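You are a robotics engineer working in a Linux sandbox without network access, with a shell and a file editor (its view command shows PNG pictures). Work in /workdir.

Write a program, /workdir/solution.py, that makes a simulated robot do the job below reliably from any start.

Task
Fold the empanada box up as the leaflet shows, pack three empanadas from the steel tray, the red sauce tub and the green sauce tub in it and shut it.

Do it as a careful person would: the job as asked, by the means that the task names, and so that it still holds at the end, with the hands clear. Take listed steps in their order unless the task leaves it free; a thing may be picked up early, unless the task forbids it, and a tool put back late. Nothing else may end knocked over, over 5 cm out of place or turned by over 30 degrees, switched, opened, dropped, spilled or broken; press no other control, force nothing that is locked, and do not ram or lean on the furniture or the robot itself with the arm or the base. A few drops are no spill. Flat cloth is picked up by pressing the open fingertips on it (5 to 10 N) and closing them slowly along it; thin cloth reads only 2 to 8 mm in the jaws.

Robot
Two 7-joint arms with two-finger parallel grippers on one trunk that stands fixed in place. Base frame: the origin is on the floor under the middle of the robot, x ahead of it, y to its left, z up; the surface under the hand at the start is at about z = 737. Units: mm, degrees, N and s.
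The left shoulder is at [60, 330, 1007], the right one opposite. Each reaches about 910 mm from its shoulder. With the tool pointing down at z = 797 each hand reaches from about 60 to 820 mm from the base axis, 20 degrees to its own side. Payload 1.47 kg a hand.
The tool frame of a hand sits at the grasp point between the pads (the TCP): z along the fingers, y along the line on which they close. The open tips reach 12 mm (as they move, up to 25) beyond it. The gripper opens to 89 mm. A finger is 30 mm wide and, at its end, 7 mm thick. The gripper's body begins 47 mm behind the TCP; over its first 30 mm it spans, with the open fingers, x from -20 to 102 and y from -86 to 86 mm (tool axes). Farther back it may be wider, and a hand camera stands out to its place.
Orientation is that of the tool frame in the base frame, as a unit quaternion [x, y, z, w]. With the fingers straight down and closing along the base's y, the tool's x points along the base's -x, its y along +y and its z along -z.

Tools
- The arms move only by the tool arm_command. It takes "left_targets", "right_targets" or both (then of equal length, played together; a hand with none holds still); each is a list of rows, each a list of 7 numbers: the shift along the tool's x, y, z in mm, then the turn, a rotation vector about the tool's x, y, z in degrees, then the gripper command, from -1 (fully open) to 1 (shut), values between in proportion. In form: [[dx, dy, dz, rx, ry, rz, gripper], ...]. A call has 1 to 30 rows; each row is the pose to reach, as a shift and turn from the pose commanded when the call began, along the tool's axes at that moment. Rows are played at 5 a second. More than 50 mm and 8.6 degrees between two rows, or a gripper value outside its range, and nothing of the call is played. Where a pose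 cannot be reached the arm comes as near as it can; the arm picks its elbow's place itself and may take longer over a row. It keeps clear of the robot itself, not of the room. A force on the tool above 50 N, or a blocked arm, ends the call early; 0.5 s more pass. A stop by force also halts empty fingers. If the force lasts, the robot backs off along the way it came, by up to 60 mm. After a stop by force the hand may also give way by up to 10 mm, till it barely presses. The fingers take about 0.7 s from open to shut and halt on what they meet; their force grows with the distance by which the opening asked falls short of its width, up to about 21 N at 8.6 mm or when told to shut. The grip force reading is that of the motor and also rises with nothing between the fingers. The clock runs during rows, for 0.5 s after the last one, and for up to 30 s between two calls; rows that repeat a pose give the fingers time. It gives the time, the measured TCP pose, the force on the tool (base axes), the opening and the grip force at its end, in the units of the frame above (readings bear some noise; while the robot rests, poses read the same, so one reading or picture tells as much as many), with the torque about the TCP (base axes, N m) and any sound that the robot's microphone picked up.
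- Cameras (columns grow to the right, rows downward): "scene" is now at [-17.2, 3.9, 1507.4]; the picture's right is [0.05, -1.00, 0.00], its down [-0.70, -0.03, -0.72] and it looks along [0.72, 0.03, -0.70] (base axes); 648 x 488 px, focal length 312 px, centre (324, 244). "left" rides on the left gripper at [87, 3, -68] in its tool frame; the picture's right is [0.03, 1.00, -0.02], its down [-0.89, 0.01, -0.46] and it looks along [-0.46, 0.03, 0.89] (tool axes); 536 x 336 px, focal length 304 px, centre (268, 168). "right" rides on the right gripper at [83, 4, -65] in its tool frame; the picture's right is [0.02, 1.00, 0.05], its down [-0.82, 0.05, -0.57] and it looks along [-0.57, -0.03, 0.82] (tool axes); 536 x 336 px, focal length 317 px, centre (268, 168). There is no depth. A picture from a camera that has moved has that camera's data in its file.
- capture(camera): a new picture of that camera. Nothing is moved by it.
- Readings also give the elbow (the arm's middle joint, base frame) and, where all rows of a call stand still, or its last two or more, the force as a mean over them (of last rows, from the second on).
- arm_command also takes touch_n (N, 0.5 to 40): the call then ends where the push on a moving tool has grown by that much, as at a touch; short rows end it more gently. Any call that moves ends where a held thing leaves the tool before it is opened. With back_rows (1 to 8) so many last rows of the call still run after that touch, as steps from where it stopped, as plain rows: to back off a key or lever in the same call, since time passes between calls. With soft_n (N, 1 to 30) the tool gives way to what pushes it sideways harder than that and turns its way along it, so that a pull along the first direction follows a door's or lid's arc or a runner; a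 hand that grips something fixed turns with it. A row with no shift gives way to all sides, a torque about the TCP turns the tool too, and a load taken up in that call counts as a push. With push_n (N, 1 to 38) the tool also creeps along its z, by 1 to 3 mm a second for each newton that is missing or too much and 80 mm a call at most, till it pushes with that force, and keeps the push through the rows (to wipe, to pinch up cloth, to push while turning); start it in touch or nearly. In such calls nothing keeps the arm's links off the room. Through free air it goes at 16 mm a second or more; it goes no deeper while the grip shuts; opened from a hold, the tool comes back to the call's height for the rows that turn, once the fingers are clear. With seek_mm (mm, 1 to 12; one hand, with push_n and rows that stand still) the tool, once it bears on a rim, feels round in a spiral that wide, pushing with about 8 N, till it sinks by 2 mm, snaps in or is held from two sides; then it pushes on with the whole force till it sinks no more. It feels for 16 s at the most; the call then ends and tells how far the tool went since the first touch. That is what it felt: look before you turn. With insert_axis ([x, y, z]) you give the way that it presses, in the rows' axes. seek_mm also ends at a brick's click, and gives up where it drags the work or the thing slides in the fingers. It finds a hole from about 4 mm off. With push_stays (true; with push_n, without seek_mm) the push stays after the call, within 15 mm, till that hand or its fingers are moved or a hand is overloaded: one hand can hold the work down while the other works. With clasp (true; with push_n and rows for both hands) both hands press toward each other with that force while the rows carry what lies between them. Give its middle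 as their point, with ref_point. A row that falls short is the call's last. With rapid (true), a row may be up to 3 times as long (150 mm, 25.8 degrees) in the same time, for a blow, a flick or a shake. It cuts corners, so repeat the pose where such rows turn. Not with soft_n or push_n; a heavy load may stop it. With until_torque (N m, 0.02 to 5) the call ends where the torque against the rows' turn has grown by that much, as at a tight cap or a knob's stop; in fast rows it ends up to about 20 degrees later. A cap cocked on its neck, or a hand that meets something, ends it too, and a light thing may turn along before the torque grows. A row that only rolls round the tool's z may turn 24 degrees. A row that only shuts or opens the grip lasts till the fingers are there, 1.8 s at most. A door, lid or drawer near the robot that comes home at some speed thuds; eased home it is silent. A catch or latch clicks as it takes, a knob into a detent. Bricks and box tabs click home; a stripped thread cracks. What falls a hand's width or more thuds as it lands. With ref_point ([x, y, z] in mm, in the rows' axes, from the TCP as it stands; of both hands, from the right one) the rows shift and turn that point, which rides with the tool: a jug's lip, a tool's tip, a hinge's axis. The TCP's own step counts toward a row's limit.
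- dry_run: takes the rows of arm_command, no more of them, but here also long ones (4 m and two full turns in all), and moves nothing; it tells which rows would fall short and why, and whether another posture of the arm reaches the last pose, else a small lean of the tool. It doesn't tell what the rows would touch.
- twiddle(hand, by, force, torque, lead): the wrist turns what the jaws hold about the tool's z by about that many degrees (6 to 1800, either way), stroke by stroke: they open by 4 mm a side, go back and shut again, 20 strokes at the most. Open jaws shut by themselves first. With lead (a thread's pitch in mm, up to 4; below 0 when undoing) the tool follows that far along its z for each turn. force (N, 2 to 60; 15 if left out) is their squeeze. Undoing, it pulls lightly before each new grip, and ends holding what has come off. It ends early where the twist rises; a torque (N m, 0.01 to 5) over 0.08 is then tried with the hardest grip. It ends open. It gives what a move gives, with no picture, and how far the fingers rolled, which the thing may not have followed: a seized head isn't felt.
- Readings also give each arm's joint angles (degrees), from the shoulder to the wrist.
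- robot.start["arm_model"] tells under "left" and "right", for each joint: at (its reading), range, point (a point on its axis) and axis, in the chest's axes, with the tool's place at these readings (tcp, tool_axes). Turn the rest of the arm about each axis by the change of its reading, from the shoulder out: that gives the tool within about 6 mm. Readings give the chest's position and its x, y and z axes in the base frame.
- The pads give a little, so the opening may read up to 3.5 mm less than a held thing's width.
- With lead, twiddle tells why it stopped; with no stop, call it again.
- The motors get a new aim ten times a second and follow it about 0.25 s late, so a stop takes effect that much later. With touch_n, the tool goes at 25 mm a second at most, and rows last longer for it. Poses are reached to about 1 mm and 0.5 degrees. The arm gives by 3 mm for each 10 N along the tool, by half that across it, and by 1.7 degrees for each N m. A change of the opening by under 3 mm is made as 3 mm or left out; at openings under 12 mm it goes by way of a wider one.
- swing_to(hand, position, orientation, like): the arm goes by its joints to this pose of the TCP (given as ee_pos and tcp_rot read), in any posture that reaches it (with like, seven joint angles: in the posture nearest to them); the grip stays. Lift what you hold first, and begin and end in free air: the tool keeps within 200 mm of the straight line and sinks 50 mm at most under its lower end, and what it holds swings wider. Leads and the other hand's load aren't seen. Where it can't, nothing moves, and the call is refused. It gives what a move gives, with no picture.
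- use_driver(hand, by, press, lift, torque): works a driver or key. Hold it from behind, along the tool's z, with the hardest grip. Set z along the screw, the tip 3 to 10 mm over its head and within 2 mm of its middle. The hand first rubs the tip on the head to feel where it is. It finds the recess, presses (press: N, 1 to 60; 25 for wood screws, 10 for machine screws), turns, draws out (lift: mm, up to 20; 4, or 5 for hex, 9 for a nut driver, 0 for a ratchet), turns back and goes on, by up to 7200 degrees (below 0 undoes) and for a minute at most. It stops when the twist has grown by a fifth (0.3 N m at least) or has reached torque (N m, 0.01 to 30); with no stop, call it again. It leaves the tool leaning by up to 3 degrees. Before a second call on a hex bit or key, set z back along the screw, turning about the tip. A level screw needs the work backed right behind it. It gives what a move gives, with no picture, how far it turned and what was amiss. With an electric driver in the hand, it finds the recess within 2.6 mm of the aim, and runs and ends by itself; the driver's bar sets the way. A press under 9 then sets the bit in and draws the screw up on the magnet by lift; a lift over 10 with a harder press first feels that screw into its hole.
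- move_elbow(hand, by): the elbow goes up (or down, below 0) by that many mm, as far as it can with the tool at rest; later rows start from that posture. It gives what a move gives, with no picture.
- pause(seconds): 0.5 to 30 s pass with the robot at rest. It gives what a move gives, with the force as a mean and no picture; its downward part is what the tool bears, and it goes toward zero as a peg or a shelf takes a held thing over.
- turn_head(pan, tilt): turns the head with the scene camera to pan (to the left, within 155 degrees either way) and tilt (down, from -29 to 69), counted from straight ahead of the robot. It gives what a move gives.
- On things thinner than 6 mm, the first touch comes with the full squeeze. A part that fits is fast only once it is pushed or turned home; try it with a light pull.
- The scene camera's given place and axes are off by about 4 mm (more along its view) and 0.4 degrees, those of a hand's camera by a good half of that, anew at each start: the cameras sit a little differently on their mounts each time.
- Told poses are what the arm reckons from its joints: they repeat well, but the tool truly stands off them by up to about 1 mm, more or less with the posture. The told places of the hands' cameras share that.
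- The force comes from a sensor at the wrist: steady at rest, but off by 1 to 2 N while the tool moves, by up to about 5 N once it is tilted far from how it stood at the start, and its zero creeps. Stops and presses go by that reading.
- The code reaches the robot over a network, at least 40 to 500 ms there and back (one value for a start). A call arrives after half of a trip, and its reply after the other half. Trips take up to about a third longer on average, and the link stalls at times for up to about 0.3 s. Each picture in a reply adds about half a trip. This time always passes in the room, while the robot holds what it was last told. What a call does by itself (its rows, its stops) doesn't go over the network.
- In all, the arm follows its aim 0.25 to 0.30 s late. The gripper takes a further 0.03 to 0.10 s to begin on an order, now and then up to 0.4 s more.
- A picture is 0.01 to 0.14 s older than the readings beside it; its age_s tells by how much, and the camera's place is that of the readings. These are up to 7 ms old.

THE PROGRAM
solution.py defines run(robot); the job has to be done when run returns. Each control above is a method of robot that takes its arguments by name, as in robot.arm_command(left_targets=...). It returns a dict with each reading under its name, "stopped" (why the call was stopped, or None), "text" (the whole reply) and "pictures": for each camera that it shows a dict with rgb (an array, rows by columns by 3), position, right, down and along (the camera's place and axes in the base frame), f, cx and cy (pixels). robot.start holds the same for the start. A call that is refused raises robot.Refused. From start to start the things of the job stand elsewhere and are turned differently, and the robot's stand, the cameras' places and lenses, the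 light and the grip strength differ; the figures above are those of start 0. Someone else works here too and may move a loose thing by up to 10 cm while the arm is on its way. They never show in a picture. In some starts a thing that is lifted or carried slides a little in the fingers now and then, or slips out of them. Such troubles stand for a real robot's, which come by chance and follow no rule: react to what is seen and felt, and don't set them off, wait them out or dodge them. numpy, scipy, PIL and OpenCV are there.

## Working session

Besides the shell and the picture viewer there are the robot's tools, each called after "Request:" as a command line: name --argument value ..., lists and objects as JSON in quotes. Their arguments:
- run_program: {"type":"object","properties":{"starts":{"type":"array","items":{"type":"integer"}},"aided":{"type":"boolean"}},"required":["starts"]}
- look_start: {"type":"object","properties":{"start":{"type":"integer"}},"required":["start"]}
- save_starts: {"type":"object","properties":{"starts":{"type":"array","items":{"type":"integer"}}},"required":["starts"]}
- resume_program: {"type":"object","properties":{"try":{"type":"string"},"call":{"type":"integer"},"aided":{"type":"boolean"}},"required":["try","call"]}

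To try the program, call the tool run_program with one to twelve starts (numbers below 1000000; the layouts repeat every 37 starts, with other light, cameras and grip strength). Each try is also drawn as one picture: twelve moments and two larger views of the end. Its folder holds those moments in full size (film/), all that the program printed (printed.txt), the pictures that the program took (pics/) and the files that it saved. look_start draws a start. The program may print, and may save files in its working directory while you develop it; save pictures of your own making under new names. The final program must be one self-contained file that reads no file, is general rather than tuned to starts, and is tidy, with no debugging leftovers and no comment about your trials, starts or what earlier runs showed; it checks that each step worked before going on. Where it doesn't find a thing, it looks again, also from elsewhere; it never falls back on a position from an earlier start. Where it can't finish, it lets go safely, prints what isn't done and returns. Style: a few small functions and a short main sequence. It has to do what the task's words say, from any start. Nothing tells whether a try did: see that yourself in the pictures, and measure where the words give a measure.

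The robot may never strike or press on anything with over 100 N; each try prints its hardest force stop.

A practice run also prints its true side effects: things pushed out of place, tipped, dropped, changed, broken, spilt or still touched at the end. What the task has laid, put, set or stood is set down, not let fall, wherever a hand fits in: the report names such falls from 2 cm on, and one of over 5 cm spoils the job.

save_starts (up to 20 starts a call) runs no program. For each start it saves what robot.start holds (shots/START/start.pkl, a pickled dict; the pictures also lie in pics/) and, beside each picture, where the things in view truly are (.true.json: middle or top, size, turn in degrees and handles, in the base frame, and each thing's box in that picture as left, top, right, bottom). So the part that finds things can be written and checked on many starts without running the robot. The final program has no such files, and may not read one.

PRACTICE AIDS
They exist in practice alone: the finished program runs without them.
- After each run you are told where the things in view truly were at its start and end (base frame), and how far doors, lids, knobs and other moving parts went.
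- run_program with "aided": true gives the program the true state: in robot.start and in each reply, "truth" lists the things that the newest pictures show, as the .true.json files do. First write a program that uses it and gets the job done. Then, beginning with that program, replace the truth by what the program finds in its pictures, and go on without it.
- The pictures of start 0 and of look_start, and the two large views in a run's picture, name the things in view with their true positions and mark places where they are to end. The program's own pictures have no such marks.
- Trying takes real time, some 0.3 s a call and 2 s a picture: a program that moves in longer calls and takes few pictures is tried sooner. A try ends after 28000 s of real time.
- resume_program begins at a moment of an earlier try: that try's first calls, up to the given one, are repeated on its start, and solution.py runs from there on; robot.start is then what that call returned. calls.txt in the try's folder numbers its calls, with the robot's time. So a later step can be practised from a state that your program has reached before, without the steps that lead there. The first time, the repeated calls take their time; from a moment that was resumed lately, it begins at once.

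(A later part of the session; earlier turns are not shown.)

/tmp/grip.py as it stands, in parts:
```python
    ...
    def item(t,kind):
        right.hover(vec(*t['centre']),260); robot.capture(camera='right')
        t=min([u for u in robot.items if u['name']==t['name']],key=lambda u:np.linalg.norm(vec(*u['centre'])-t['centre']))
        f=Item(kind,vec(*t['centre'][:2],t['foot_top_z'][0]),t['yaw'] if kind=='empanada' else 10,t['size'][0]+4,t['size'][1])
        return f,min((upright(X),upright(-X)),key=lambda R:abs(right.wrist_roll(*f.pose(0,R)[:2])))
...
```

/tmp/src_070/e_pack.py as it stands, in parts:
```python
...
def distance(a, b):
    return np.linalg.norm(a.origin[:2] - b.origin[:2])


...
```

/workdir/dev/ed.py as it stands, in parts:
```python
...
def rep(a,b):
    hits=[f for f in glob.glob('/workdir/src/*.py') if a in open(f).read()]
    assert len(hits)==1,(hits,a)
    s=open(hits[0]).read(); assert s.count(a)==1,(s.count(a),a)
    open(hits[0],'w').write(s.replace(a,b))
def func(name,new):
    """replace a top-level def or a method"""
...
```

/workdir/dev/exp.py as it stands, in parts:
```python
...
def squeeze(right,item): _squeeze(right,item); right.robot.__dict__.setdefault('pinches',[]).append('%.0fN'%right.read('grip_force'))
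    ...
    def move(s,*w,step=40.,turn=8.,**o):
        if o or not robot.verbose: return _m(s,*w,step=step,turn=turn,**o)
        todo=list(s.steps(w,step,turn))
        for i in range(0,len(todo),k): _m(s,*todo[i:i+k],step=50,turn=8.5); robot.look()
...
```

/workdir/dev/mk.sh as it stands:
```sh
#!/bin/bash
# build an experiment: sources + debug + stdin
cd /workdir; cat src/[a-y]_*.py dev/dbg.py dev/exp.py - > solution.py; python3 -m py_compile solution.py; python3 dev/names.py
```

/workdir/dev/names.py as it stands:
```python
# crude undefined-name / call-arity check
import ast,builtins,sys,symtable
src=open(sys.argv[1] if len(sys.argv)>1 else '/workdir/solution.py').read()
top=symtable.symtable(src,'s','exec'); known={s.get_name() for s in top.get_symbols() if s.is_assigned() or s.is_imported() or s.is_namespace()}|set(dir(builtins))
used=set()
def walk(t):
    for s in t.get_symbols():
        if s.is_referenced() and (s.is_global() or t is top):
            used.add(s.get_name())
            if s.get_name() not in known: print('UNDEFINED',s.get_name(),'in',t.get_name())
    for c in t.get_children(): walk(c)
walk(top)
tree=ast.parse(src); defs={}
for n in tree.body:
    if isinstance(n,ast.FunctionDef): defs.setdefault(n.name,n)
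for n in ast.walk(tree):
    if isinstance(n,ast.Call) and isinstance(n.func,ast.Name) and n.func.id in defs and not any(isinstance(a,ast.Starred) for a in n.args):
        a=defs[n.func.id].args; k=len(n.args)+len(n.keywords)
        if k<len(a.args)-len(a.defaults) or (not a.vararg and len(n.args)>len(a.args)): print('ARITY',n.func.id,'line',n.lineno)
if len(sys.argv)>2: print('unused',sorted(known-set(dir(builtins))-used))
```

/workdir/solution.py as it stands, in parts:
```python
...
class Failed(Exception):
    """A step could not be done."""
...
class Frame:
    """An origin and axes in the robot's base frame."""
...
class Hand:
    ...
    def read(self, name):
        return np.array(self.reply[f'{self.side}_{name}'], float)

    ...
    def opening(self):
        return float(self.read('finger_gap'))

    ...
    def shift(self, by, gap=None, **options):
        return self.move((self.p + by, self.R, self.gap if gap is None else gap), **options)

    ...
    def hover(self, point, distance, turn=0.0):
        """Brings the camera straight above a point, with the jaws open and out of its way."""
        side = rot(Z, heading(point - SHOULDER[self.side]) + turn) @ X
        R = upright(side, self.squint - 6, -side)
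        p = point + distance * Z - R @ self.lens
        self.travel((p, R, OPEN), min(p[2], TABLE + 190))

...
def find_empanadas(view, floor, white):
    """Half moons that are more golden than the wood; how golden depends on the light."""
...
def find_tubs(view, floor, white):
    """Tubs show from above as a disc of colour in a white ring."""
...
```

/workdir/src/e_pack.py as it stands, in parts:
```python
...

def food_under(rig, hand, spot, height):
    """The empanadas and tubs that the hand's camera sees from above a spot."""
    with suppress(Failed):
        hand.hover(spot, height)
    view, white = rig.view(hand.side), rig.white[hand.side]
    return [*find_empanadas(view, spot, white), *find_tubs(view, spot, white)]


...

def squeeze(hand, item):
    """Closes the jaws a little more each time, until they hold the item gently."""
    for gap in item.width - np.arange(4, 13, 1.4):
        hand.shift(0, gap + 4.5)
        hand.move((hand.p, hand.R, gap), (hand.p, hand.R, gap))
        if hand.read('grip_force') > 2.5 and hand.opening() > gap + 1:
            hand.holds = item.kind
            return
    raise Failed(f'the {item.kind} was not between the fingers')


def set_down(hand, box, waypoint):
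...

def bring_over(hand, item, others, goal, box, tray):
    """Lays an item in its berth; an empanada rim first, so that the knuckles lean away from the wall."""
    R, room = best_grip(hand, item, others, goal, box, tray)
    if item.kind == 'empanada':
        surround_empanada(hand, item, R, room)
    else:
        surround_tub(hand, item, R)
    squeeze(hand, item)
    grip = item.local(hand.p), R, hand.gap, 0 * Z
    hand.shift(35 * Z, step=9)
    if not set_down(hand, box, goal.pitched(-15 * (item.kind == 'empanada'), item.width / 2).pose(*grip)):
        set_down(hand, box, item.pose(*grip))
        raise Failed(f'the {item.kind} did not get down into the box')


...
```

```bash
cd /workdir && head -20 runs/102*/log.txt | grep -v "look\|pinches\|^$" | cut -c1-230
```

```text
==> runs/102_start14/log.txt <==
7 L [] w -2.1,-2.1,-2.1,-2.2,-2.2,-2.2,-2.3,-2.2,-2.3,-2.2 F 7.6 7.4 max 9.3 Fz 2.9
8.5 L [] w -1.7,-2.1,-2.1,-2.0,-2.1,-2.0,-2.1,-1.9,-2.0,-2.0 F 11.4 10.3 max 13.5 Fz 2.5
10 L [] w -1.9,-2.1,-2.0,-2.1,-2.3,-2.6,-2.5,-2.5,-2.5,-2.6 F 12.9 12.3 max 14.7 Fz 3.4
==> runs/102_start19/log.txt <==
7 L [] w -1.7,-2.0,-1.9,-1.9,-2.0,-1.9,-1.9,-2.0,-2.0,-1.9 F 7.7 7.1 max 8.6 Fz 2.9
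8.5 L [] w -1.7,-1.7,-1.6,-1.6,-1.8,-1.6,-1.8,-1.6,-1.7,-1.8 F 9.6 9.5 max 11.3 Fz 3.4
10 L [] w -2.6,-2.5,-2.5,-2.7,-2.5,-2.6,-2.5,-2.5,-2.5,-2.5 F 10.2 10.2 max 11.8 Fz 4.2
#1494 SHORT right <module>>run>main>travel aim [400. 348. 850.] off [ -4. -43.   2.] 1.0 J [ 55.  75.  45.  21. -44.  89. -37.] wrist 764
10 the right hand could not go on: it fell short
#1496 SHORT right run>main>release>shift aim [395. 305. 902.] off [ -1.  -2. -27.] 0.0 J [ 55.  74.  44.  20. -42.  91. -38.] wrist 731
#1496 FAIL main:1590 > release:209 > shift:192 > move:188 Failed('the right hand could not go on: it fell short')
left [ 388.  559. 1117.] J [-138.   33.  125.  106.  -27.   94.   25.] F [-0.2  0.1 -0.2]
right [394. 303. 875.] J [ 55.  74.  44.  20. -42.  91. -38.] F [ 0.4 -0.7  0.1]
==> runs/102_start38/log.txt <==
10 L [] w -2.7,-3.1,-3.2,-3.3,-3.2,-3.3,-3.2,-3.4,-3.3,-3.3 F 10.5 9.4 max 11.1 Fz 3.1
7 L [] w -2.5,-2.5,-2.6,-2.5,-2.5,-2.5,-2.5,-2.5,-2.5,-2.5 F 6.3 6.0 max 7.4 Fz 2.5
8.5 L [] w -2.4,-2.4,-2.4,-2.4,-2.4,-2.4,-2.5,-2.4,-2.4,-2.4 F 8.8 8.4 max 10.7 Fz 2.4
#1494 SHORT right <module>>run>main>travel aim [519. 311. 850.] off [-16. -77.  -2.] 0.0 J [ 42.  81.  84.  20. -82.  96.   2.] wrist 793
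8.5 the right hand could not go on: it fell short
#1496 SHORT right run>main>release>shift aim [503. 234. 898.] off [ -0.  -2. -26.] 1.0 J [ 41.  79.  84.  21. -81.  98.   2.] wrist 730
#1496 FAIL main:1590 > release:209 > shift:192 > move:188 Failed('the right hand could not go on: it fell short')
left [ 387.  560. 1117.] J [-138.   34.  125.  106.  -27.   94.   25.] F [0.  0.2 0.3]
right [502. 232. 873.] J [ 41.  79.  84.  21. -81.  98.   2.] F [ 0.1  0.  -1.7]
==> runs/102_start41/log.txt <==
8.5 L [] w -1.8,-2.0,-1.9,-2.0,-2.0,-1.9,-2.0,-2.0,-1.9,-2.0 F 9.2 9.0 max 10.9 Fz 3.2
#506 take empanada room 53.4,4.4 tip 0.3,-10.3,9.3 row 2 ( 0.7,0.2,0.3
10 a finger did not get down beside the empanada
10 L [] w -3.0,-3.2,-3.2,-3.3,-3.4,-3.3,-3.3,-3.4,-3.3,-3.4 F 10.1 9.3 max 12.0 Fz 2.7
7 L [] w -2.0,-2.4,-2.3,-2.5,-2.4,-2.5,-2.4,-2.5,-2.4,-2.5 F 7.1 6.3 max 8.1 Fz 1.5
#1500 SHORT right <module>>run>main>travel aim [496. 290. 850.] off [ -8. -45.   0.] 0.0 J [ 43.  80.  81.  22. -78.  96. -18.] wrist 763
7 the right hand could not go on: it fell short
#1502 SHORT right run>main>release>shift aim [488. 245. 900.] off [ -4.   1. -19.] 1.0 J [ 44.  76.  67.  20. -64.  95. -19.] wrist 730
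#1502 FAIL main:1590 > release:209 > shift:192 > move:188 Failed('the right hand could not go on: it fell short')
left [ 387.  560. 1116.] J [ -6. -16. -24. 107.  -6.  87.   6.] F [-0.4  0.2  0. ]
right [484. 246. 881.] J [ 44.  76.  67.  20. -64.  95. -19.] F [ 1.3 -0.2 -2.2]
==> runs/102_start46/log.txt <==
7 L [] w -1.7,-2.2,-2.2,-2.3,-2.2,-2.4,-2.3,-2.4,-2.4,-2.4 F 8.8 7.8 max 9.9 Fz 3.0
8.5 L [] w -2.7,-3.0,-3.3,-3.3,-3.4,-3.6,-3.7,-3.7,-3.7,-3.7 F 10.0 8.3 max 11.6 Fz 2.3
10 L [] w -4.6,-4.8,-4.8,-4.8,-4.8,-4.8,-4.7,-4.9,-5.1,-5.1 F 8.6 8.4 max 10.6 Fz 2.5
```

```bash
cd /workdir && sed -n 1,62p src/b_sight.py; sed -n 1,45p src/c_find.py; cat dev/full.py; cat src/f_main.py
```

```text
# ---------------------------------------------------------------- pictures

class View:
    """A picture, its camera, and balls that cover the arms as they stood when it was taken."""

    def __init__(self, picture, name, error, readings):
        self.name, self.error, self.rgb = name, error, picture['rgb'].astype(np.float32)
        self.lab = cv2.GaussianBlur(cv2.cvtColor(self.rgb / 255, cv2.COLOR_RGB2Lab), (0, 0), 0.7)
        self.told = np.array(picture['position']), np.column_stack([picture[k] for k in ('right', 'down', 'along')])
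        self.f, self.centre = picture['f'], vec(picture['cx'], picture['cy'])
        self.arms = np.vstack([arm_balls(readings[side], side, side != name) for side in SHOULDER])

    def camera(self):
        """Place and axes, corrected for the way the camera sits on its mount."""
        place, axes = self.told
        return place + axes @ self.error[:3], axes @ Rotation.from_rotvec(self.error[3:], degrees=True).as_matrix()

    def project(self, points):
        place, axes = self.camera()
        seen = (points - place) @ axes
        return self.centre + self.f * seen[..., :2] / np.maximum(seen[..., 2:], 1)

    def locate(self, pixels, z):
        """The points at height z that these pixels show."""
        place, axes = self.camera()
        rays = np.insert((pixels - self.centre) / self.f, 2, 1, axis=-1) @ axes.T
        return place + rays * (z - place[2]) / rays[..., 2:]

    def shows(self, points):
        """Which points are in the picture and not behind an arm."""
        place = self.camera()[0]
        rays, balls = points - place, self.arms[:, :3] - place
        share = np.clip(rays @ balls.T / (rays ** 2).sum(1)[:, None], 0, 1)
        clear = np.linalg.norm(share[..., None] * rays[:, None] - balls, axis=2) > self.arms[:, 3]
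        return clear.all(1) & (abs(self.project(points) - self.centre) < self.centre - 4).all(1)


def arm_balls(reply, side, whole):
    """Rows of centre and radius that cover the fingers of an arm, or all of it."""
    p, R = np.array(reply[side + '_ee_pos']), Rotation.from_quat(reply[side + '_tcp_rot']).as_matrix()
    gap, elbow = reply[side + '_finger_gap'], reply[side + '_elbow']
    links = [(np.r_[p + R @ (tip(gap, x, y * (gap / 2 + 4)) - 5 * Z), 11],
              np.r_[p + R @ (tip(gap, x, y * (gap / 2 + 12)) - 55 * Z), 22]) for x in (-9, 9) for y in (-1, 1)]
    if whole:
        body, wrist = p - 90 * R[:, 2], p - 300 * R[:, 2]
        links += [(np.r_[body - 50 * R[:, 1], 48], np.r_[body + 50 * R[:, 1], 48]),
                  (np.r_[body, 30], np.r_[p + R @ vec(90, 0, -70), 35]), (np.r_[body, 55], np.r_[wrist, 70]),
                  (np.r_[wrist, 95], np.r_[elbow, 95]), (np.r_[elbow, 90], np.r_[SHOULDER[side], 90])]
    return np.vstack([np.linspace(*link, 7) for link in links])


def pick(image, pixels):
    """The picture's values at a grid of places."""
    return cv2.remap(image, (pixels - 0.5).astype(np.float32), None, cv2.INTER_LINEAR, borderMode=cv2.BORDER_REPLICATE)


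# ---------------------------------------------------------------- the box as the cameras see it

class Box(Frame):
    """The box's frame, its width W, depth D and height H, and the angles of its creases."""

    def __init__(self, origin, yaw, scale=1.0):
# ---------------------------------------------------------------- finding things by their colour

class Map:
    """A picture redrawn from straight above: columns along the base's x, rows along its y."""

    def __init__(self, view, middle, reach, step, white=1.0):
        self.corner, self.step = middle - vec(reach, reach, 0), step
        cells = np.stack(np.meshgrid(*[np.arange(2 * reach // step)] * 2), -1)
        self.points = self.world(cells)
        pixels = view.project(self.points)
        self.valid = (abs(pixels - view.centre) < view.centre - 1).all(-1)
        red, green, blue = cv2.split((pick(cv2.GaussianBlur(view.rgb, (0, 0), 0.7), pixels) + 8) / white)
        self.light = green * self.valid
        self.yellow, self.red = np.log((red + green) / 2 / blue) * self.valid, np.log(red / green) * self.valid

    def world(self, cells):
        return self.corner + np.insert(np.asarray(cells, float), 2, 0, axis=-1) * self.step

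    def cover(self, polygons):
        mask = np.zeros(self.light.shape, np.uint8)
        for corners in polygons:
            cv2.fillPoly(mask, [np.round((corners - self.corner)[:, :2] / self.step).astype(np.int32)], 1)
        return mask

    def matches(self, evidence, polygons, near, shift=650, turn=90):
        """Frames near a given one, best first, in which the polygons and not their surroundings cover the evidence."""
        size = int(np.linalg.norm(np.vstack(polygons), axis=1).max() / self.step) + 6
        yaws, scores = near.yaw + np.arange(-turn, turn, 3.0), []
        for yaw in yaws:
            inside = np.zeros((2 * size + 1,) * 2, np.float32)
            for corners in polygons:
                cv2.fillPoly(inside, [np.round(corners @ rot(Z, yaw)[:2].T / self.step + size).astype(np.int32)], 1)
            around = grow(inside, 20 // self.step) - inside
            scores.append(cv2.filter2D(evidence, -1, inside / inside.sum() - around / around.sum()))
        scores = np.array(scores) * (np.linalg.norm(self.points - near.origin, axis=2) < shift)
        while scores.max() > 0.35:
            k, row, column = np.unravel_index(scores.argmax(), scores.shape)
            yield Frame(self.points[row, column], yaws[k])
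            scores *= np.linalg.norm(self.points - self.points[row, column], axis=2) > 150


def grow(mask, radius):
    return cv2.dilate(mask, cv2.getStructuringElement(cv2.MORPH_ELLIPSE, (2 * radius + 1,) * 2))


_bte=bring_to_edge
def bring_to_edge(rig,box,table,tray):
    rig.robot.ref=box
    log('box %.1f %.1f %.1f z%.1f'%(box.W,box.D,box.H,box.origin[2]),'table',table.origin[0],round(table.yaw,1),'tray',fm(tray.origin),tray.yaw)
    WORLD.update(table=(table.origin,table.yaw),tray=(tray.origin,tray.yaw))
    _bte(rig,box,table,tray)
def main(robot,rig): _run(robot); robot.look('end')
# ---------------------------------------------------------------- the job

def run(robot):
    rig, undone = Rig(robot), 'folded, packed or shut'
    try:
        box, scene = measure_blank(rig)
        table = find_table_edge(scene, box)
        tray = look_for_tray(rig, scene, box, table)
        bring_to_edge(rig, box, table, tray)
        fold_walls(rig, box)
        fold_lid(rig, box, table, tray)
        undone = 'packed or shut'
        pack(rig, box, tray)
        undone = 'shut'
        shut(rig, box)
    except Failed as trouble:
        print(f'The box is not {undone}: {trouble}.')
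    rig.let_go()
```

```bash
cd /workdir && python3 - <<'E'
exec(open('dev/ed.py').read())
func('food_under','''def food_in_view(rig, hand, spot):
    """The empanadas and tubs that the hand's camera sees around a spot."""
    view, white = rig.view(hand.side), rig.white[hand.side]
    return [*find_empanadas(view, spot, white), *find_tubs(view, spot, white)]


def food_under(rig, hand, spot, height):
    with suppress(Failed):
        hand.hover(spot, height)
    return food_in_view(rig, hand, spot)
''')
func('squeeze','''def squeeze(hand, item):
    """Closes the jaws a little more each time, until they hold the item gently; pastry gives more than a tub."""
    give = 6.4 if item.kind == 'empanada' else 4
    for gap in item.width - np.arange(give, 12, 1.4):
        hand.shift(0, gap + give + 1)
        hand.move((hand.p, hand.R, gap), (hand.p, hand.R, gap))
        if hand.read('grip_force') > 3.3 and hand.opening() > gap + 1:
            hand.holds = item.kind
            return
    raise Failed(f'the {item.kind} was not between the fingers')
''')
rep("def bring_over(hand,","def bring_over(rig, hand,")
rep("            bring_over(hand,","            bring_over(rig, hand,")
rep('''    squeeze(hand, item)
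    grip''','''    if not any(distance(seen, item) < 12 for seen in food_in_view(rig, hand, item.origin)):
        raise Failed(f'the {item.kind} has moved')
    squeeze(hand, item)
    grip''')
E
cat >> dev/exp.py <<'E'
_fiv=food_in_view
def food_in_view(rig,hand,spot):
    o=_fiv(rig,hand,spot)
    if hand.p[2]<spot[2]+60: rig.robot.__dict__.setdefault('pinches',[]).append('d%.0f'%min([99]+[np.linalg.norm((i.origin-spot)[:2]) for i in o]))
    return o
E
dev/mk.sh < dev/full.py; python3 solution.py; git diff --stat 2>/dev/null | tail -1; sed -n 1,16p src/e_pack.py
```

```text
# ---------------------------------------------------------------- packing

def food_in_view(rig, hand, spot):
    """The empanadas and tubs that the hand's camera sees around a spot."""
    view, white = rig.view(hand.side), rig.white[hand.side]
    return [*find_empanadas(view, spot, white), *find_tubs(view, spot, white)]


def food_under(rig, hand, spot, height):
    with suppress(Failed):
        hand.hover(spot, height)
    return food_in_view(rig, hand, spot)


def is_inside(box, item):
    return (abs(box.local(item.origin)[:2]) < vec(box.W, box.D) / 2 - 15).all()
```

```bash
cd /workdir && python3 - <<'E'
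s=open('dev/exp.py').read()
s=s.replace("for i in o]))\n    return o","for i in o]))\n    if hand.p[2]<spot[2]+60: o+=[Frame(t['centre'],0) for t in rig.robot.items]\n    return o")
open('dev/exp.py','w').write(s)
E
tail -6 dev/exp.py; dev/mk.sh < dev/full.py; python3 solution.py
```

```text
_fiv=food_in_view
def food_in_view(rig,hand,spot):
    o=_fiv(rig,hand,spot)
    if hand.p[2]<spot[2]+60: rig.robot.__dict__.setdefault('pinches',[]).append('d%.0f'%min([99]+[np.linalg.norm((i.origin-spot)[:2]) for i in o]))
    if hand.p[2]<spot[2]+60: o+=[Frame(t['centre'],0) for t in rig.robot.items]
    return o
```

Request:
run_program --starts '[111,115,117,121,124,125,129,132,133,134]' --aided true

```text
start 111: the program ran to its end; ended at 198 s after 113 calls; force stops 0; side effects: none; picture: runs/103_start111/film.png
truly, at the start (base frame, mm): empanada box middle [548.0, 227.0, 738.0], turned -10.0 degrees; empanada middle [579.0, -161.0, 755.0], turned -111.0 degrees; empanada box inside top [548.0, 228.0, 739.0], turned -10.0 degrees; empanada middle [715.0, -198.0, 755.0], turned -110.0 degrees; empanada middle [636.0, -212.0, 755.0], turned -120.0 degrees; sauce tub middle [495.0, -203.0, 755.0], turned -88.0 degrees; sauce tub middle [521.0, -99.0, 755.0], turned -156.0 degrees; empanada box left front ear middle [396.0, 128.0, 738.0], turned to -0.0 degrees (shut 90.0, open 0.0); empanada box front wall middle [527.0, 104.0, 738.0], turned to -0.0 degrees (shut 90.0, open 0.0); empanada box left side middle [416.0, 249.0, 738.0], turned to 0.0 degrees (shut 90.0, open 0.0); empanada box wall top middle [522.0, 74.0, 738.0], turned to -0.0 degrees (shut 90.0, open 0.0); empanada box inner wall middle [516.0, 45.0, 738.0], turned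 to -0.0 degrees (shut 90.0, open 0.0); empanada box left back ear middle [437.0, 370.0, 738.0], turned to 0.0 degrees (shut 90.0, open 0.0); empanada box right front ear middle [658.0, 83.0, 738.0], turned to -0.0 degrees (shut 90.0, open 0.0); empanada box back wall middle [569.0, 349.0, 738.0], turned to -0.0 degrees (shut 90.0, open 0.0); empanada box right side middle [679.0, 204.0, 738.0], turned to 0.0 degrees (shut 90.0, open 0.0)
truly, at the end (base frame, mm): empanada box middle [548.0, 227.0, 738.0], turned -10.0 degrees; empanada middle [579.0, -161.0, 755.0], turned -111.0 degrees; empanada box inside top [548.0, 228.0, 739.0], turned -10.0 degrees; empanada middle [715.0, -198.0, 755.0], turned -110.0 degrees; empanada middle [636.0, -212.0, 755.0], turned -120.0 degrees; sauce tub middle [495.0, -203.0, 755.0], turned -88.0 degrees; sauce tub middle [521.0, -99.0, 755.0], turned -156.0 degrees; empanada box left lid wing middle [467.0, 493.0, 738.0], turned to 0.0 degrees (shut 90.0, open 0.0); empanada box left back ear middle [437.0, 370.0, 738.0], turned to 0.0 degrees (shut 90.0, open 0.0); empanada box lid middle [589.0, 468.0, 738.0], turned to 0.0 degrees (shut 90.0, open 0.0); empanada box lid flap middle [608.0, 583.0, 738.0], turned to 0.0 degrees (shut 90.0, open 0.0)
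truly, parts that move: empanada box left front ear turns from 90 (shut) to 0 (open) degrees: -0 at the start, -0 to -0 on the way, 0 at the end; empanada box front wall turns from 90 (shut) to 0 (open) degrees: -0 at the start, -0 to -0 on the way, 0 at the end; empanada box left side turns from 90 (shut) to 0 (open) degrees: 0 at the start, 0 to 0 on the way, 0 at the end; empanada box wall top turns from 90 (shut) to 0 (open) degrees: -0 at the start, -0 to -0 on the way, 0 at the end; empanada box inner wall turns from 90 (shut) to 0 (open) degrees: -0 at the start, -0 to -0 on the way, 0 at the end; empanada box left back ear turns from 90 (shut) to 0 (open) degrees: 0 at the start, 0 to 0 on the way, 0 at the end; empanada box right front ear turns from 90 (shut) to 0 (open) degrees: -0 at the start, -0 to -0 on the way, 0 at the end; empanada box back wall turns from 90 (shut) to 0 (open) degrees: -0 at the start, -0 to -0 on the way, -0 at the end

start 115: the program ran to its end; ended at 1046 s after 489 calls; force stops 0; side effects: none; picture: runs/103_start115/film.png
truly, at the start (base frame, mm): empanada box middle [496.0, 170.0, 746.0], turned -10.0 degrees; empanada middle [517.0, -135.0, 763.0], turned -102.0 degrees; empanada box inside top [496.0, 172.0, 747.0], turned -10.0 degrees; empanada middle [393.0, -104.0, 763.0], turned -98.0 degrees; empanada middle [455.0, -118.0, 763.0], turned 75.0 degrees; sauce tub middle [589.0, -95.0, 765.0], turned 5.0 degrees; sauce tub middle [559.0, -194.0, 765.0], turned -63.0 degrees; steel tray middle [483.0, -124.0, 750.0], turned 79.0 degrees; empanada box left front ear middle [352.0, 66.0, 746.0], turned to -0.0 degrees (shut 90.0, open 0.0); empanada box left side middle [373.0, 192.0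, 746.0], turned to 0.0 degrees (shut 90.0, open 0.0); empanada box front wall middle [475.0, 45.0, 746.0], turned to -0.0 degrees (shut 90.0, open 0.0); empanada box wall top middle [470.0, 18.0, 746.0], turned to -0.0 degrees (shut 90.0, open 0.0); empanada box inner wall middle [465.0, -9.0, 746.0], turned to -0.0 degrees (shut 90.0, open 0.0); empanada box left back ear middle [395.0, 316.0, 746.0], turned to 0.0 degrees (shut 90.0, open 0.0); empanada box right front ear middle [598.0, 24.0, 746.0], turned to -0.0 degrees (shut 90.0, open 0.0); empanada box back wall middle [518.0, 296.0, 746.0], turned to -0.0 degrees (shut 90.0, open 0.0)
truly, at the end (base frame, mm): empanada box middle [423.0, 134.0, 746.0], turned -7.0 degrees; empanada box inside top [424.0, 135.0, 747.0], turned -7.0 degrees; empanada middle [431.0, 197.0, 762.0], turned 172.0 degrees
truly, parts that move: empanada box left front ear turns from 90 (shut) to 0 (open) degrees: -0 at the start, -25 to 147.5 on the way, 89.6 at the end; empanada box left side turns from 90 (shut) to 0 (open) degrees: 0 at the start, 0 to 148 on the way, 90 at the end; empanada box front wall turns from 90 (shut) to 0 (open) degrees: -0 at the start, -10.3 to 90.5 on the way, 89.5 at the end; empanada box wall top turns from 90 (shut) to 0 (open) degrees: -0 at the start, -4.5 to 98.3 on the way, 87.4 at the end; empanada box inner wall turns from 90 (shut) to 0 (open) degrees: -0 at the start, -3.9 to 101.6 on the way, 91.7 at the end; empanada box left back ear turns from 90 (shut) to 0 (open) degrees: 0 at the start, -25 to 151.4 on the way, 89.5 at the end; empanada box right front ear turns from 90 (shut) to 0 (open) degrees: -0 at the start, -4.4 to 147.8 on the way, 89.6 at the end; empanada box back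 wall turns from 90 (shut) to 0 (open) degrees: -0 at the start, -4.1 to 90.5 on the way, 87.6 at the end

start 117: the program ran to its end; ended at 1020 s after 482 calls; force stops 0; side effects: none; picture: runs/103_start117/film.png
truly, at the start (base frame, mm): empanada box middle [473.0, 263.0, 733.0], turned 13.0 degrees; empanada middle [487.0, -74.0, 751.0], turned 122.0 degrees; empanada box inside top [473.0, 264.0, 734.0], turned 13.0 degrees; empanada middle [357.0, -136.0, 751.0], turned 144.0 degrees; empanada middle [427.0, -103.0, 751.0], turned 119.0 degrees; sauce tub middle [519.0, 8.0, 751.0], turned 111.0 degrees; sauce tub middle [552.0, -45.0, 751.0], turned 115.0 degrees; empanada box back wall middle [446.0, 377.0, 733.0], turned to -0.0 degrees (shut 90.0, open 0.0); empanada box left side middle [337.0, 231.0, 733.0], turned to 0.0 degrees (shut 90.0, open 0.0); empanada box left back ear middle [310.0, 344.0, 733.0], turned to 0.0 degrees (shut 90.0, open 0.0); empanada box front wall middle [500.0, 149.0, 733.0], turned to -0.0 degrees (shut 90.0, open 0.0); empanada box right side middle [610.0, 295.0, 733.0], turned to 0.0 degrees (shut 90.0, open 0.0); steel tray middle [452.0, -87.0, 738.0], turned 123.0 degrees; empanada box right back ear middle [583.0, 408.0, 733.0], turned to 0.0 degrees (shut 90.0, open 0.0); empanada box wall top middle [507.0, 120.0, 733.0], turned to -0.0 degrees (shut 90.0, open 0.0); empanada box lid middle [420.0, 487.0, 733.0], turned to 0.0 degrees (shut 90.0, open 0.0)
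truly, at the end (base frame, mm): empanada box middle [379.0, 207.0, 733.0], turned 1.0 degrees; empanada box inside top [379.0, 208.0, 734.0], turned 1.0 degrees
truly, parts that move: empanada box back wall turns from 90 (shut) to 0 (open) degrees: -0 at the start, -3.7 to 90.5 on the way, 87.9 at the end; empanada box left side turns from 90 (shut) to 0 (open) degrees: 0 at the start, 0 to 150.1 on the way, 89.9 at the end; empanada box left back ear turns from 90 (shut) to 0 (open) degrees: 0 at the start, -27.7 to 153.6 on the way, 89.5 at the end; empanada box front wall turns from 90 (shut) to 0 (open) degrees: -0 at the start, -11 to 90.5 on the way, 89.5 at the end; empanada box right side turns from 90 (shut) to 0 (open) degrees: 0 at the start, 0 to 143.9 on the way, 90.2 at the end; empanada box right back ear turns from 90 (shut) to 0 (open) degrees: 0 at the start, -1.5 to 150.7 on the way, 89.5 at the end; empanada box wall top turns from 90 (shut) to 0 (open) degrees: -0 at the start, -3.9 to 97.7 on the way, 86 at the end; empanada box lid turns from 90 (shut) to 0 (open) degrees: 0 at the start, -0.1 to 93 on the way, 93 at the end

start 121: the program ran to its end; ended at 1109 s after 499 calls; force stops 0; side effects: none; picture: runs/103_start121/film.png
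truly, at the start (base frame, mm): empanada box middle [554.0, 119.0, 736.0], turned 35.0 degrees; empanada middle [544.0, -217.0, 755.0], turned 22.0 degrees; empanada box inside top [554.0, 120.0, 737.0], turned 35.0 degrees; empanada middle [570.0, -280.0, 754.0], turned 11.0 degrees; empanada middle [520.0, -154.0, 755.0], turned 3.0 degrees; sauce tub middle [601.0, -355.0, 755.0], turned 22.0 degrees; sauce tub middle [513.0, -369.0, 755.0], turned -97.0 degrees; steel tray middle [557.0, -247.0, 742.0], turned 8.0 degrees; empanada box left side middle [435.0, 36.0, 736.0], turned to 0.1 degrees (shut 90.0, open 0.0); empanada box left back ear middle [367.0, 134.0, 736.0], turned to 0.0 degrees (shut 90.0, open 0.0); empanada box back wall middle [485.0, 219.0, 736.0], turned to 0.0 degrees (shut 90.0, open 0.0); empanada box left front ear middle [505.0, -64.0, 736.0], turned to -0.0 degrees (shut 90.0, open 0.0); empanada box left lid wing middle [303.0, 240.0, 735.0], turned to -0.0 degrees (shut 90.0, open 0.0); empanada box front wall middle [624.0, 19.0, 736.0], turned to -0.0 degrees (shut 90.0, open 0.0); empanada box lid middle [418.0, 315.0, 736.0], turned to -0.0 degrees (shut 90.0, open 0.0); empanada box wall top middle [642.0, -6.0, 736.0], turned to -0.0 degrees (shut 90.0, open 0.0)
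truly, at the end (base frame, mm): empanada box middle [500.0, 81.0, 735.0], turned -10.0 degrees; empanada box inside top [500.0, 82.0, 736.0], turned -10.0 degrees
truly, parts that move: empanada box left side turns from 90 (shut) to 0 (open) degrees: 0.1 at the start, 0.1 to 153 on the way, 90.1 at the end; empanada box left back ear turns from 90 (shut) to 0 (open) degrees: 0 at the start, -39.9 to 150.3 on the way, 89.5 at the end; empanada box back wall turns from 90 (shut) to 0 (open) degrees: 0 at the start, -0.8 to 90.4 on the way, 87.9 at the end; empanada box left front ear turns from 90 (shut) to 0 (open) degrees: -0 at the start, -39.9 to 145.8 on the way, 89.6 at the end; empanada box left lid wing turns from 90 (shut) to 0 (open) degrees: -0 at the start, -0 to 151.6 on the way, 89.7 at the end; empanada box front wall turns from 90 (shut) to 0 (open) degrees: -0 at the start, -10.6 to 90.4 on the way, 89.5 at the end; empanada box lid turns from 90 (shut) to 0 (open) degrees: -0 at the start, -2.1 to 92.6 on the way, 92.6 at the end; empanada box wall top turns from 90 (shut) to 0 (open) degrees: -0 at the start, -3.1 to 92.6 on the way, 87.4 at the end

start 124: the program ran to its end; ended at 917 s after 477 calls; force stops 0; side effects: none; picture: runs/103_start124/film.png
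truly, at the start (base frame, mm): empanada box middle [588.0, 263.0, 733.0], turned 13.0 degrees; empanada middle [600.0, -169.0, 750.0], turned 43.0 degrees; empanada box inside top [588.0, 265.0, 734.0], turned 13.0 degrees; empanada middle [516.0, -65.0, 750.0], turned 44.0 degrees; empanada middle [567.0, -107.0, 750.0], turned 43.0 degrees; sauce tub middle [671.0, -198.0, 752.0], turned 99.0 degrees; sauce tub middle [607.0, -253.0, 752.0], turned 167.0 degrees; empanada box left front ear middle [484.0, 107.0, 733.0], turned to -0.0 degrees (shut 90.0, open 0.0); empanada box left side middle [454.0, 231.0, 733.0], turned to 0.0 degrees (shut 90.0, open 0.0); empanada box front wall middle [617.0, 141.0, 733.0], turned to -0.0 degrees (shut 90.0, open 0.0); empanada box wall top middle [623.0, 114.0, 733.0], turned to -0.0 degrees (shut 90.0, open 0.0); empanada box inner wall middle [630.0, 87.0, 733.0], turned to -0.0 degrees (shut 90.0, open 0.0); empanada box left back ear middle [425.0, 353.0, 733.0], turned to 0.0 degrees (shut 90.0, open 0.0); steel tray middle [578.0, -139.0, 738.0], turned 41.0 degrees; empanada box back wall middle [559.0, 386.0, 733.0], turned to -0.0 degrees (shut 90.0, open 0.0); empanada box right front ear middle [752.0, 170.0, 733.0], turned to -0.0 degrees (shut 90.0, open 0.0)
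truly, at the end (base frame, mm): empanada box middle [491.0, 172.0, 733.0], turned 10.0 degrees; empanada box inside top [491.0, 173.0, 734.0], turned 10.0 degrees
truly, parts that move: empanada box left front ear turns from 90 (shut) to 0 (open) degrees: -0 at the start, -27.7 to 148.5 on the way, 89.6 at the end; empanada box left side turns from 90 (shut) to 0 (open) degrees: 0 at the start, 0 to 149.9 on the way, 90.2 at the end; empanada box front wall turns from 90 (shut) to 0 (open) degrees: -0 at the start, -9.8 to 90.5 on the way, 89.5 at the end; empanada box wall top turns from 90 (shut) to 0 (open) degrees: -0 at the start, -4.4 to 97.5 on the way, 87 at the end; empanada box inner wall turns from 90 (shut) to 0 (open) degrees: -0 at the start, -3.8 to 103.9 on the way, 92.2 at the end; empanada box left back ear turns from 90 (shut) to 0 (open) degrees: 0 at the start, -27.7 to 151 on the way, 89.5 at the end; empanada box back wall turns from 90 (shut) to 0 (open) degrees: -0 at the start, -0.9 to 90.5 on the way, 87.7 at the end; empanada box right front ear turns from 90 (shut) to 0 (open) degrees: -0 at the start, -4.6 to 147.1 on the way, 89.6 at the end

start 125: the program ran to its end; ended at 1038 s after 489 calls; force stops 0; side effects: none; picture: runs/103_start125/film.png
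truly, at the start (base frame, mm): empanada box middle [463.0, 44.0, 744.0], turned 20.0 degrees; empanada middle [504.0, -318.0, 761.0], turned -108.0 degrees; empanada box inside top [463.0, 45.0, 745.0], turned 20.0 degrees; empanada middle [561.0, -390.0, 761.0], turned -125.0 degrees; empanada middle [439.0, -283.0, 761.0], turned -121.0 degrees; sauce tub middle [373.0, -239.0, 761.0], turned -168.0 degrees; sauce tub middle [352.0, -328.0, 761.0], turned 146.0 degrees; steel tray middle [470.0, -324.0, 749.0], turned -117.0 degrees; empanada box front wall middle [504.0, -66.0, 744.0], turned to -0.0 degrees (shut 90.0, open 0.0); empanada box wall top middle [514.0, -92.0, 744.0], turned to -0.0 degrees (shut 90.0, open 0.0); empanada box right side middle [595.0, 93.0, 744.0], turned to 0.0 degrees (shut 90.0, open 0.0); empanada box right front ear middle [637.0, -21.0, 744.0], turned to -0.0 degrees (shut 90.0, open 0.0); empanada box inner wall middle [523.0, -117.0, 744.0], turned to -0.0 degrees (shut 90.0, open 0.0); empanada box back wall middle [422.0, 154.0, 744.0], turned to -0.0 degrees (shut 90.0, open 0.0); empanada box left side middle [332.0, -5.0, 744.0], turned to 0.0 degrees (shut 90.0, open 0.0); empanada box left front ear middle [375.0, -118.0, 744.0], turned to -0.0 degrees (shut 90.0, open 0.0)
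truly, at the end (base frame, mm): empanada box middle [429.0, 76.0, 744.0], turned -8.0 degrees; empanada box inside top [429.0, 77.0, 745.0], turned -8.0 degrees; steel tray middle [470.0, -324.0, 749.0], turned -117.0 degrees
truly, parts that move: empanada box front wall turns from 90 (shut) to 0 (open) degrees: -0 at the start, -11.3 to 90.5 on the way, 89.5 at the end; empanada box wall top turns from 90 (shut) to 0 (open) degrees: -0 at the start, -4.7 to 95.5 on the way, 86.3 at the end; empanada box right side turns from 90 (shut) to 0 (open) degrees: 0 at the start, -0.2 to 144 on the way, 90.1 at the end; empanada box right front ear turns from 90 (shut) to 0 (open) degrees: -0 at the start, -3.7 to 147.7 on the way, 89.6 at the end; empanada box inner wall turns from 90 (shut) to 0 (open) degrees: -0 at the start, -4 to 104.1 on the way, 92.8 at the end; empanada box back wall turns from 90 (shut) to 0 (open) degrees: -0 at the start, -3.3 to 90.5 on the way, 87.6 at the end; empanada box left side turns from 90 (shut) to 0 (open) degrees: 0 at the start, 0 to 149.8 on the way, 90 at the end; empanada box left front ear turns from 90 (shut) to 0 (open) degrees: -0 at the start, -27.7 to 148 on the way, 89.6 at the end

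start 129: the program ran to its end; ended at 108 s after 46 calls; force stops 0; side effects: none; picture: runs/103_start129/film.png
truly, at the start (base frame, mm): empanada box middle [418.0, 229.0, 744.0], turned -23.0 degrees; empanada middle [593.0, -36.0, 763.0], turned -142.0 degrees; empanada box inside top [419.0, 230.0, 745.0], turned -23.0 degrees; empanada middle [593.0, -184.0, 763.0], turned -176.0 degrees; empanada middle [594.0, -112.0, 763.0], turned 11.0 degrees; sauce tub middle [657.0, -226.0, 763.0], turned -58.0 degrees; sauce tub middle [586.0, -262.0, 763.0], turned -158.0 degrees; empanada box front wall middle [369.0, 115.0, 744.0], turned to -0.0 degrees (shut 90.0, open 0.0); empanada box right side middle [538.0, 177.0, 744.0], turned to 0.0 degrees (shut 90.0, open 0.0); empanada box wall top middle [356.0, 86.0, 744.0], turned to -0.0 degrees (shut 90.0, open 0.0); empanada box left side middle [299.0, 281.0, 744.0], turned to 0.0 degrees (shut 90.0, open 0.0); empanada box right front ear middle [490.0, 67.0, 744.0], turned to -0.0 degrees (shut 90.0, open 0.0); empanada box back wall middle [467.0, 343.0, 744.0], turned to -0.0 degrees (shut 90.0, open 0.0); steel tray middle [602.0, -135.0, 749.0], turned 11.0 degrees; empanada box inner wall middle [344.0, 57.0, 744.0], turned to -0.0 degrees (shut 90.0, open 0.0); empanada box left front ear middle [251.0, 170.0, 744.0], turned to -0.0 degrees (shut 90.0, open 0.0)
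truly, at the end (base frame, mm): empanada box middle [418.0, 229.0, 744.0], turned -23.0 degrees; empanada middle [593.0, -36.0, 763.0], turned -142.0 degrees; empanada box inside top [419.0, 230.0, 745.0], turned -23.0 degrees; empanada middle [593.0, -184.0, 763.0], turned -176.0 degrees; empanada middle [594.0, -112.0, 763.0], turned 11.0 degrees; sauce tub middle [657.0, -226.0, 763.0], turned -58.0 degrees; sauce tub middle [586.0, -262.0, 763.0], turned -158.0 degrees; empanada box left lid wing middle [405.0, 504.0, 744.0], turned to 0.0 degrees (shut 90.0, open 0.0); empanada box lid middle [515.0, 453.0, 744.0], turned to 0.0 degrees (shut 90.0, open 0.0); empanada box lid flap middle [561.0, 559.0, 744.0], turned to 0.0 degrees (shut 90.0, open 0.0); empanada box left back ear middle [347.0, 392.0, 744.0], turned to 0.0 degrees (shut 90.0, open 0.0); empanada box back wall middle [467.0, 343.0, 744.0], turned to -0.0 degrees (shut 90.0, open 0.0)
truly, parts that move: empanada box front wall turns from 90 (shut) to 0 (open) degrees: -0 at the start, -0 to -0 on the way, -0 at the end; empanada box right side turns from 90 (shut) to 0 (open) degrees: 0 at the start, 0 to 0 on the way, 0 at the end; empanada box wall top turns from 90 (shut) to 0 (open) degrees: -0 at the start, -0 to -0 on the way, -0 at the end; empanada box left side turns from 90 (shut) to 0 (open) degrees: 0 at the start, 0 to 0 on the way, 0 at the end; empanada box right front ear turns from 90 (shut) to 0 (open) degrees: -0 at the start, -0 to -0 on the way, -0 at the end; empanada box back wall turns from 90 (shut) to 0 (open) degrees: -0 at the start, -0 to -0 on the way, -0 at the end; empanada box inner wall turns from 90 (shut) to 0 (open) degrees: -0 at the start, -0 to -0 on the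 way, -0 at the end; empanada box left front ear turns from 90 (shut) to 0 (open) degrees: -0 at the start, -0 to -0 on the way, -0 at the end

start 132: the program ran to its end; ended at 1111 s after 585 calls; force stops 0; side effects: eb box hangs over the edge; picture: runs/103_start132/film.png
truly, at the start (base frame, mm): empanada box middle [563.0, 199.0, 746.0], turned 7.0 degrees; empanada middle [438.0, -213.0, 764.0], turned 118.0 degrees; empanada box inside top [563.0, 200.0, 747.0], turned 7.0 degrees; empanada middle [498.0, -176.0, 764.0], turned 114.0 degrees; empanada middle [556.0, -119.0, 764.0], turned 137.0 degrees; sauce tub middle [593.0, -61.0, 764.0], turned -136.0 degrees; sauce tub middle [637.0, -114.0, 764.0], turned 139.0 degrees; empanada box left side middle [440.0, 183.0, 746.0], turned to 0.0 degrees (shut 90.0, open 0.0); empanada box left front ear middle [456.0, 57.0, 746.0], turned to -0.0 degrees (shut 90.0, open 0.0); steel tray middle [527.0, -155.0, 752.0], turned 121.0 degrees; empanada box front wall middle [579.0, 74.0, 746.0], turned to -0.0 degrees (shut 90.0, open 0.0); empanada box wall top middle [582.0, 47.0, 746.0], turned to -0.0 degrees (shut 90.0, open 0.0); empanada box left back ear middle [425.0, 307.0, 746.0], turned to 0.0 degrees (shut 90.0, open 0.0); empanada box inner wall middle [586.0, 21.0, 746.0], turned to -0.0 degrees (shut 90.0, open 0.0); empanada box back wall middle [547.0, 324.0, 746.0], turned to 0.0 degrees (shut 90.0, open 0.0); empanada box right side middle [686.0, 214.0, 746.0], turned to 0.0 degrees (shut 90.0, open 0.0)
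truly, at the end (base frame, mm): empanada box middle [449.0, 289.0, 746.0], turned -3.0 degrees; empanada box inside top [449.0, 290.0, 747.0], turned -3.0 degrees; sauce tub middle [447.0, 227.0, 762.0], turned -33.0 degrees; empanada box left back ear middle [381.0, 392.0, 771.0], turned to 89.5 degrees (shut 90.0, open 0.0); empanada box back wall middle [454.0, 391.0, 771.0], turned to 87.6 degrees (shut 90.0, open 0.0); empanada box right back ear middle [527.0, 384.0, 771.0], turned to 89.5 degrees (shut 90.0, open 0.0); empanada box lid middle [449.0, 295.0, 793.0], turned to 93.8 degrees (shut 90.0, open 0.0); empanada box left lid wing middle [353.0, 296.0, 774.0], turned to 88.6 degrees (shut 90.0, open 0.0); empanada box left side middle [350.0, 294.0, 771.0], turned to 90.1 degrees (shut 90.0, open 0.0)
truly, parts that move: empanada box left side turns from 90 (shut) to 0 (open) degrees: 0 at the start, 0 to 149.2 on the way, 90.1 at the end; empanada box left front ear turns from 90 (shut) to 0 (open) degrees: -0 at the start, -27.7 to 147.2 on the way, 89.6 at the end; empanada box front wall turns from 90 (shut) to 0 (open) degrees: -0 at the start, -11.9 to 90.5 on the way, 89.4 at the end; empanada box wall top turns from 90 (shut) to 0 (open) degrees: -0 at the start, -5.4 to 102.1 on the way, 87 at the end; empanada box left back ear turns from 90 (shut) to 0 (open) degrees: 0 at the start, -27.7 to 150.2 on the way, 89.5 at the end; empanada box inner wall turns from 90 (shut) to 0 (open) degrees: -0 at the start, -4.7 to 102.8 on the way, 92.1 at the end; empanada box back wall turns from 90 (shut) to 0 (open) degrees: 0 at the start, -0.9 to 90.5 on the way, 87.6 at the end; empanada box right side turns from 90 (shut) to 0 (open) degrees: 0 at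 the start, 0 to 144.2 on the way, 90 at the end

start 133: the program ran to its end; ended at 1001 s after 504 calls; force stops 0; side effects: none; picture: runs/103_start133/film.png
truly, at the start (base frame, mm): empanada box middle [419.0, 198.0, 739.0], turned 21.0 degrees; empanada middle [539.0, -232.0, 755.0], turned -93.0 degrees; empanada box inside top [419.0, 199.0, 740.0], turned 21.0 degrees; empanada middle [475.0, -207.0, 755.0], turned -84.0 degrees; empanada middle [411.0, -243.0, 755.0], turned -101.0 degrees; sauce tub middle [343.0, -276.0, 756.0], turned -44.0 degrees; sauce tub middle [349.0, -181.0, 756.0], turned 91.0 degrees; empanada box front wall middle [463.0, 84.0, 739.0], turned to -0.0 degrees (shut 90.0, open 0.0); empanada box wall top middle [473.0, 57.0, 739.0], turned to -0.0 degrees (shut 90.0, open 0.0); empanada box inner wall middle [483.0, 31.0, 739.0], turned to -0.0 degrees (shut 90.0, open 0.0); empanada box left front ear middle [337.0, 35.0, 739.0], turned to -0.0 degrees (shut 90.0, open 0.0); empanada box right front ear middle [589.0, 132.0, 739.0], turned to -0.0 degrees (shut 90.0, open 0.0); empanada box left side middle [293.0, 150.0, 739.0], turned to 0.0 degrees (shut 90.0, open 0.0); empanada box right side middle [546.0, 246.0, 739.0], turned to 0.0 degrees (shut 90.0, open 0.0); steel tray middle [447.0, -230.0, 743.0], turned -89.0 degrees; box leaflet middle [747.0, 141.0, 870.0], turned -77.0 degrees
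truly, at the end (base frame, mm): empanada box middle [372.0, 73.0, 739.0], turned 0.0 degrees; empanada box inside top [372.0, 74.0, 740.0], turned 0.0 degrees
truly, parts that move: empanada box front wall turns from 90 (shut) to 0 (open) degrees: -0 at the start, -10.4 to 90.5 on the way, 89.5 at the end; empanada box wall top turns from 90 (shut) to 0 (open) degrees: -0 at the start, -3.9 to 93.5 on the way, 86.6 at the end; empanada box inner wall turns from 90 (shut) to 0 (open) degrees: -0 at the start, -3.3 to 102 on the way, 92.6 at the end; empanada box left front ear turns from 90 (shut) to 0 (open) degrees: -0 at the start, -28.7 to 148.3 on the way, 90 at the end; empanada box right front ear turns from 90 (shut) to 0 (open) degrees: -0 at the start, -4.4 to 147.8 on the way, 89.6 at the end; empanada box left side turns from 90 (shut) to 0 (open) degrees: 0 at the start, 0 to 150.4 on the way, 89.7 at the end; empanada box right side turns from 90 (shut) to 0 (open) degrees: 0 at the start, 0 to 144.2 on the way, 89.9 at the end; empanada box lid turns from 90 (shut) to 0 (open) degrees: -0 at the start, -2.3 to 92.5 on the way, 92.5 at the end

start 134: the program ran to its end; ended at 1134 s after 510 calls; force stops 0; side effects: none; picture: runs/103_start134/film.png
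truly, at the start (base frame, mm): empanada box middle [528.0, 209.0, 739.0], turned -33.0 degrees; empanada middle [509.0, -93.0, 756.0], turned 83.0 degrees; empanada box inside top [529.0, 210.0, 740.0], turned -33.0 degrees; empanada middle [438.0, -124.0, 756.0], turned -113.0 degrees; empanada middle [570.0, -132.0, 756.0], turned 82.0 degrees; sauce tub middle [389.0, -34.0, 756.0], turned -115.0 degrees; sauce tub middle [357.0, -127.0, 756.0], turned 52.0 degrees; empanada box front wall middle [459.0, 104.0, 739.0], turned to -0.0 degrees (shut 90.0, open 0.0); empanada box wall top middle [442.0, 79.0, 739.0], turned to -0.0 degrees (shut 90.0, open 0.0); empanada box inner wall middle [426.0, 55.0, 739.0], turned to -0.0 degrees (shut 90.0, open 0.0); empanada box right front ear middle [566.0, 36.0, 739.0], turned to -0.0 degrees (shut 90.0, open 0.0); empanada box left front ear middle [354.0, 176.0, 739.0], turned to -0.0 degrees (shut 90.0, open 0.0); empanada box right side middle [634.0, 139.0, 739.0], turned to 0.0 degrees (shut 90.0, open 0.0); empanada box left side middle [421.0, 280.0, 739.0], turned to 0.0 degrees (shut 90.0, open 0.0); steel tray middle [476.0, -109.0, 744.0], turned -101.0 degrees; empanada box back wall middle [597.0, 315.0, 739.0], turned to -0.0 degrees (shut 90.0, open 0.0)
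truly, at the end (base frame, mm): empanada box middle [413.0, 159.0, 739.0], turned -12.0 degrees; empanada middle [462.0, 118.0, 754.0], turned 76.0 degrees; empanada box inside top [413.0, 160.0, 740.0], turned -12.0 degrees; empanada middle [351.0, 142.0, 754.0], turned -103.0 degrees; empanada middle [427.0, 221.0, 754.0], turned 161.0 degrees; sauce tub middle [401.0, 103.0, 754.0], turned -68.0 degrees; sauce tub middle [413.0, 159.0, 754.0], turned 115.0 degrees
truly, parts that move: empanada box front wall turns from 90 (shut) to 0 (open) degrees: -0 at the start, -9.1 to 90.5 on the way, 89.5 at the end; empanada box wall top turns from 90 (shut) to 0 (open) degrees: -0 at the start, -3.5 to 97.9 on the way, 86.5 at the end; empanada box inner wall turns from 90 (shut) to 0 (open) degrees: -0 at the start, -2.9 to 104.8 on the way, 92.7 at the end; empanada box right front ear turns from 90 (shut) to 0 (open) degrees: -0 at the start, -5.1 to 146.5 on the way, 89.6 at the end; empanada box left front ear turns from 90 (shut) to 0 (open) degrees: -0 at the start, -27.7 to 147.3 on the way, 89.6 at the end; empanada box right side turns from 90 (shut) to 0 (open) degrees: 0 at the start, 0 to 144.1 on the way, 89.9 at the end; empanada box left side turns from 90 (shut) to 0 (open) degrees: 0 at the start, 0 to 150.1 on the way, 90 at the end; empanada box back wall turns from 90 (shut) to 0 (open) degrees: -0 at the start, -4.2 to 90.4 on the way, 87.9 at the end
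```

```bash
cd /workdir && for d in runs/103*; do echo $d; grep "PRINT\|FAIL\|SOUND\|take\|LOST" $d/log.txt | head -5 | cut -c1-130; grep "^pinches" $d/log.txt | grep -o " d[0-9].*" | cut -c1-200; done
```

```text
runs/103_start111
PRINT The box is not folded, packed or shut: the pictures of the blank did not ag
runs/103_start115
#313 take empanada room 53.4,11.6 tip 0.2,-3.9,10.0 row 2 ( 0.4,1.0,1.1
PRINT a finger did not get down beside the empanada.
 d5 8N (-1) d5 8N (-1) d5 7N (-1) d3 4N (-0) d3 4N (0)
runs/103_start117
 d5 9N (-1) d9 10N (-1) d8 3N (-2) d99 9N (-0) d1 8N (-1)
runs/103_start121
 d79 7N (-2) d78 5N (-2) d4 7N (2) d3 7N (1) d2 7N (0)
runs/103_start124
 d79 7N (-2) d7 7N (-2) d7 6N (-2) d3 7N (0) d3 4N (0)
runs/103_start125
 d99 9N (-1) d5 8N (-1) d3 7N (-1) d2 14N (0) d2 13N (0)
runs/103_start129
PRINT The box is not folded, packed or shut: the left hand felt nothing under it.
runs/103_start132
PRINT the green tub has moved.
PRINT the green tub did not get down into the box.
#468 LOST 3.6,9.0
PRINT no empanada was found.
 d99 6N (-1) d6 5N (-2) d4 6N (8) d1 5N (-1) d99 d1 6N (62) (7) d1 5N (4)
runs/103_start133
PRINT the right hand could not go on: it fell short.
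 d15 8N (-1) d14 7N (-1) d10 6N (-1) d2 7N (3) d2 7N (1)
runs/103_start134
#371 take empanada room 0.0,54.8 tip 0.4,10.9,23.5 row 8 ( 0.6,0.1,-1.0
PRINT a finger did not get down beside the empanada.
 d3 8N (-2) d7 7N (-2) d6 8N (2) d1 8N (0) d1 9N (0)
```

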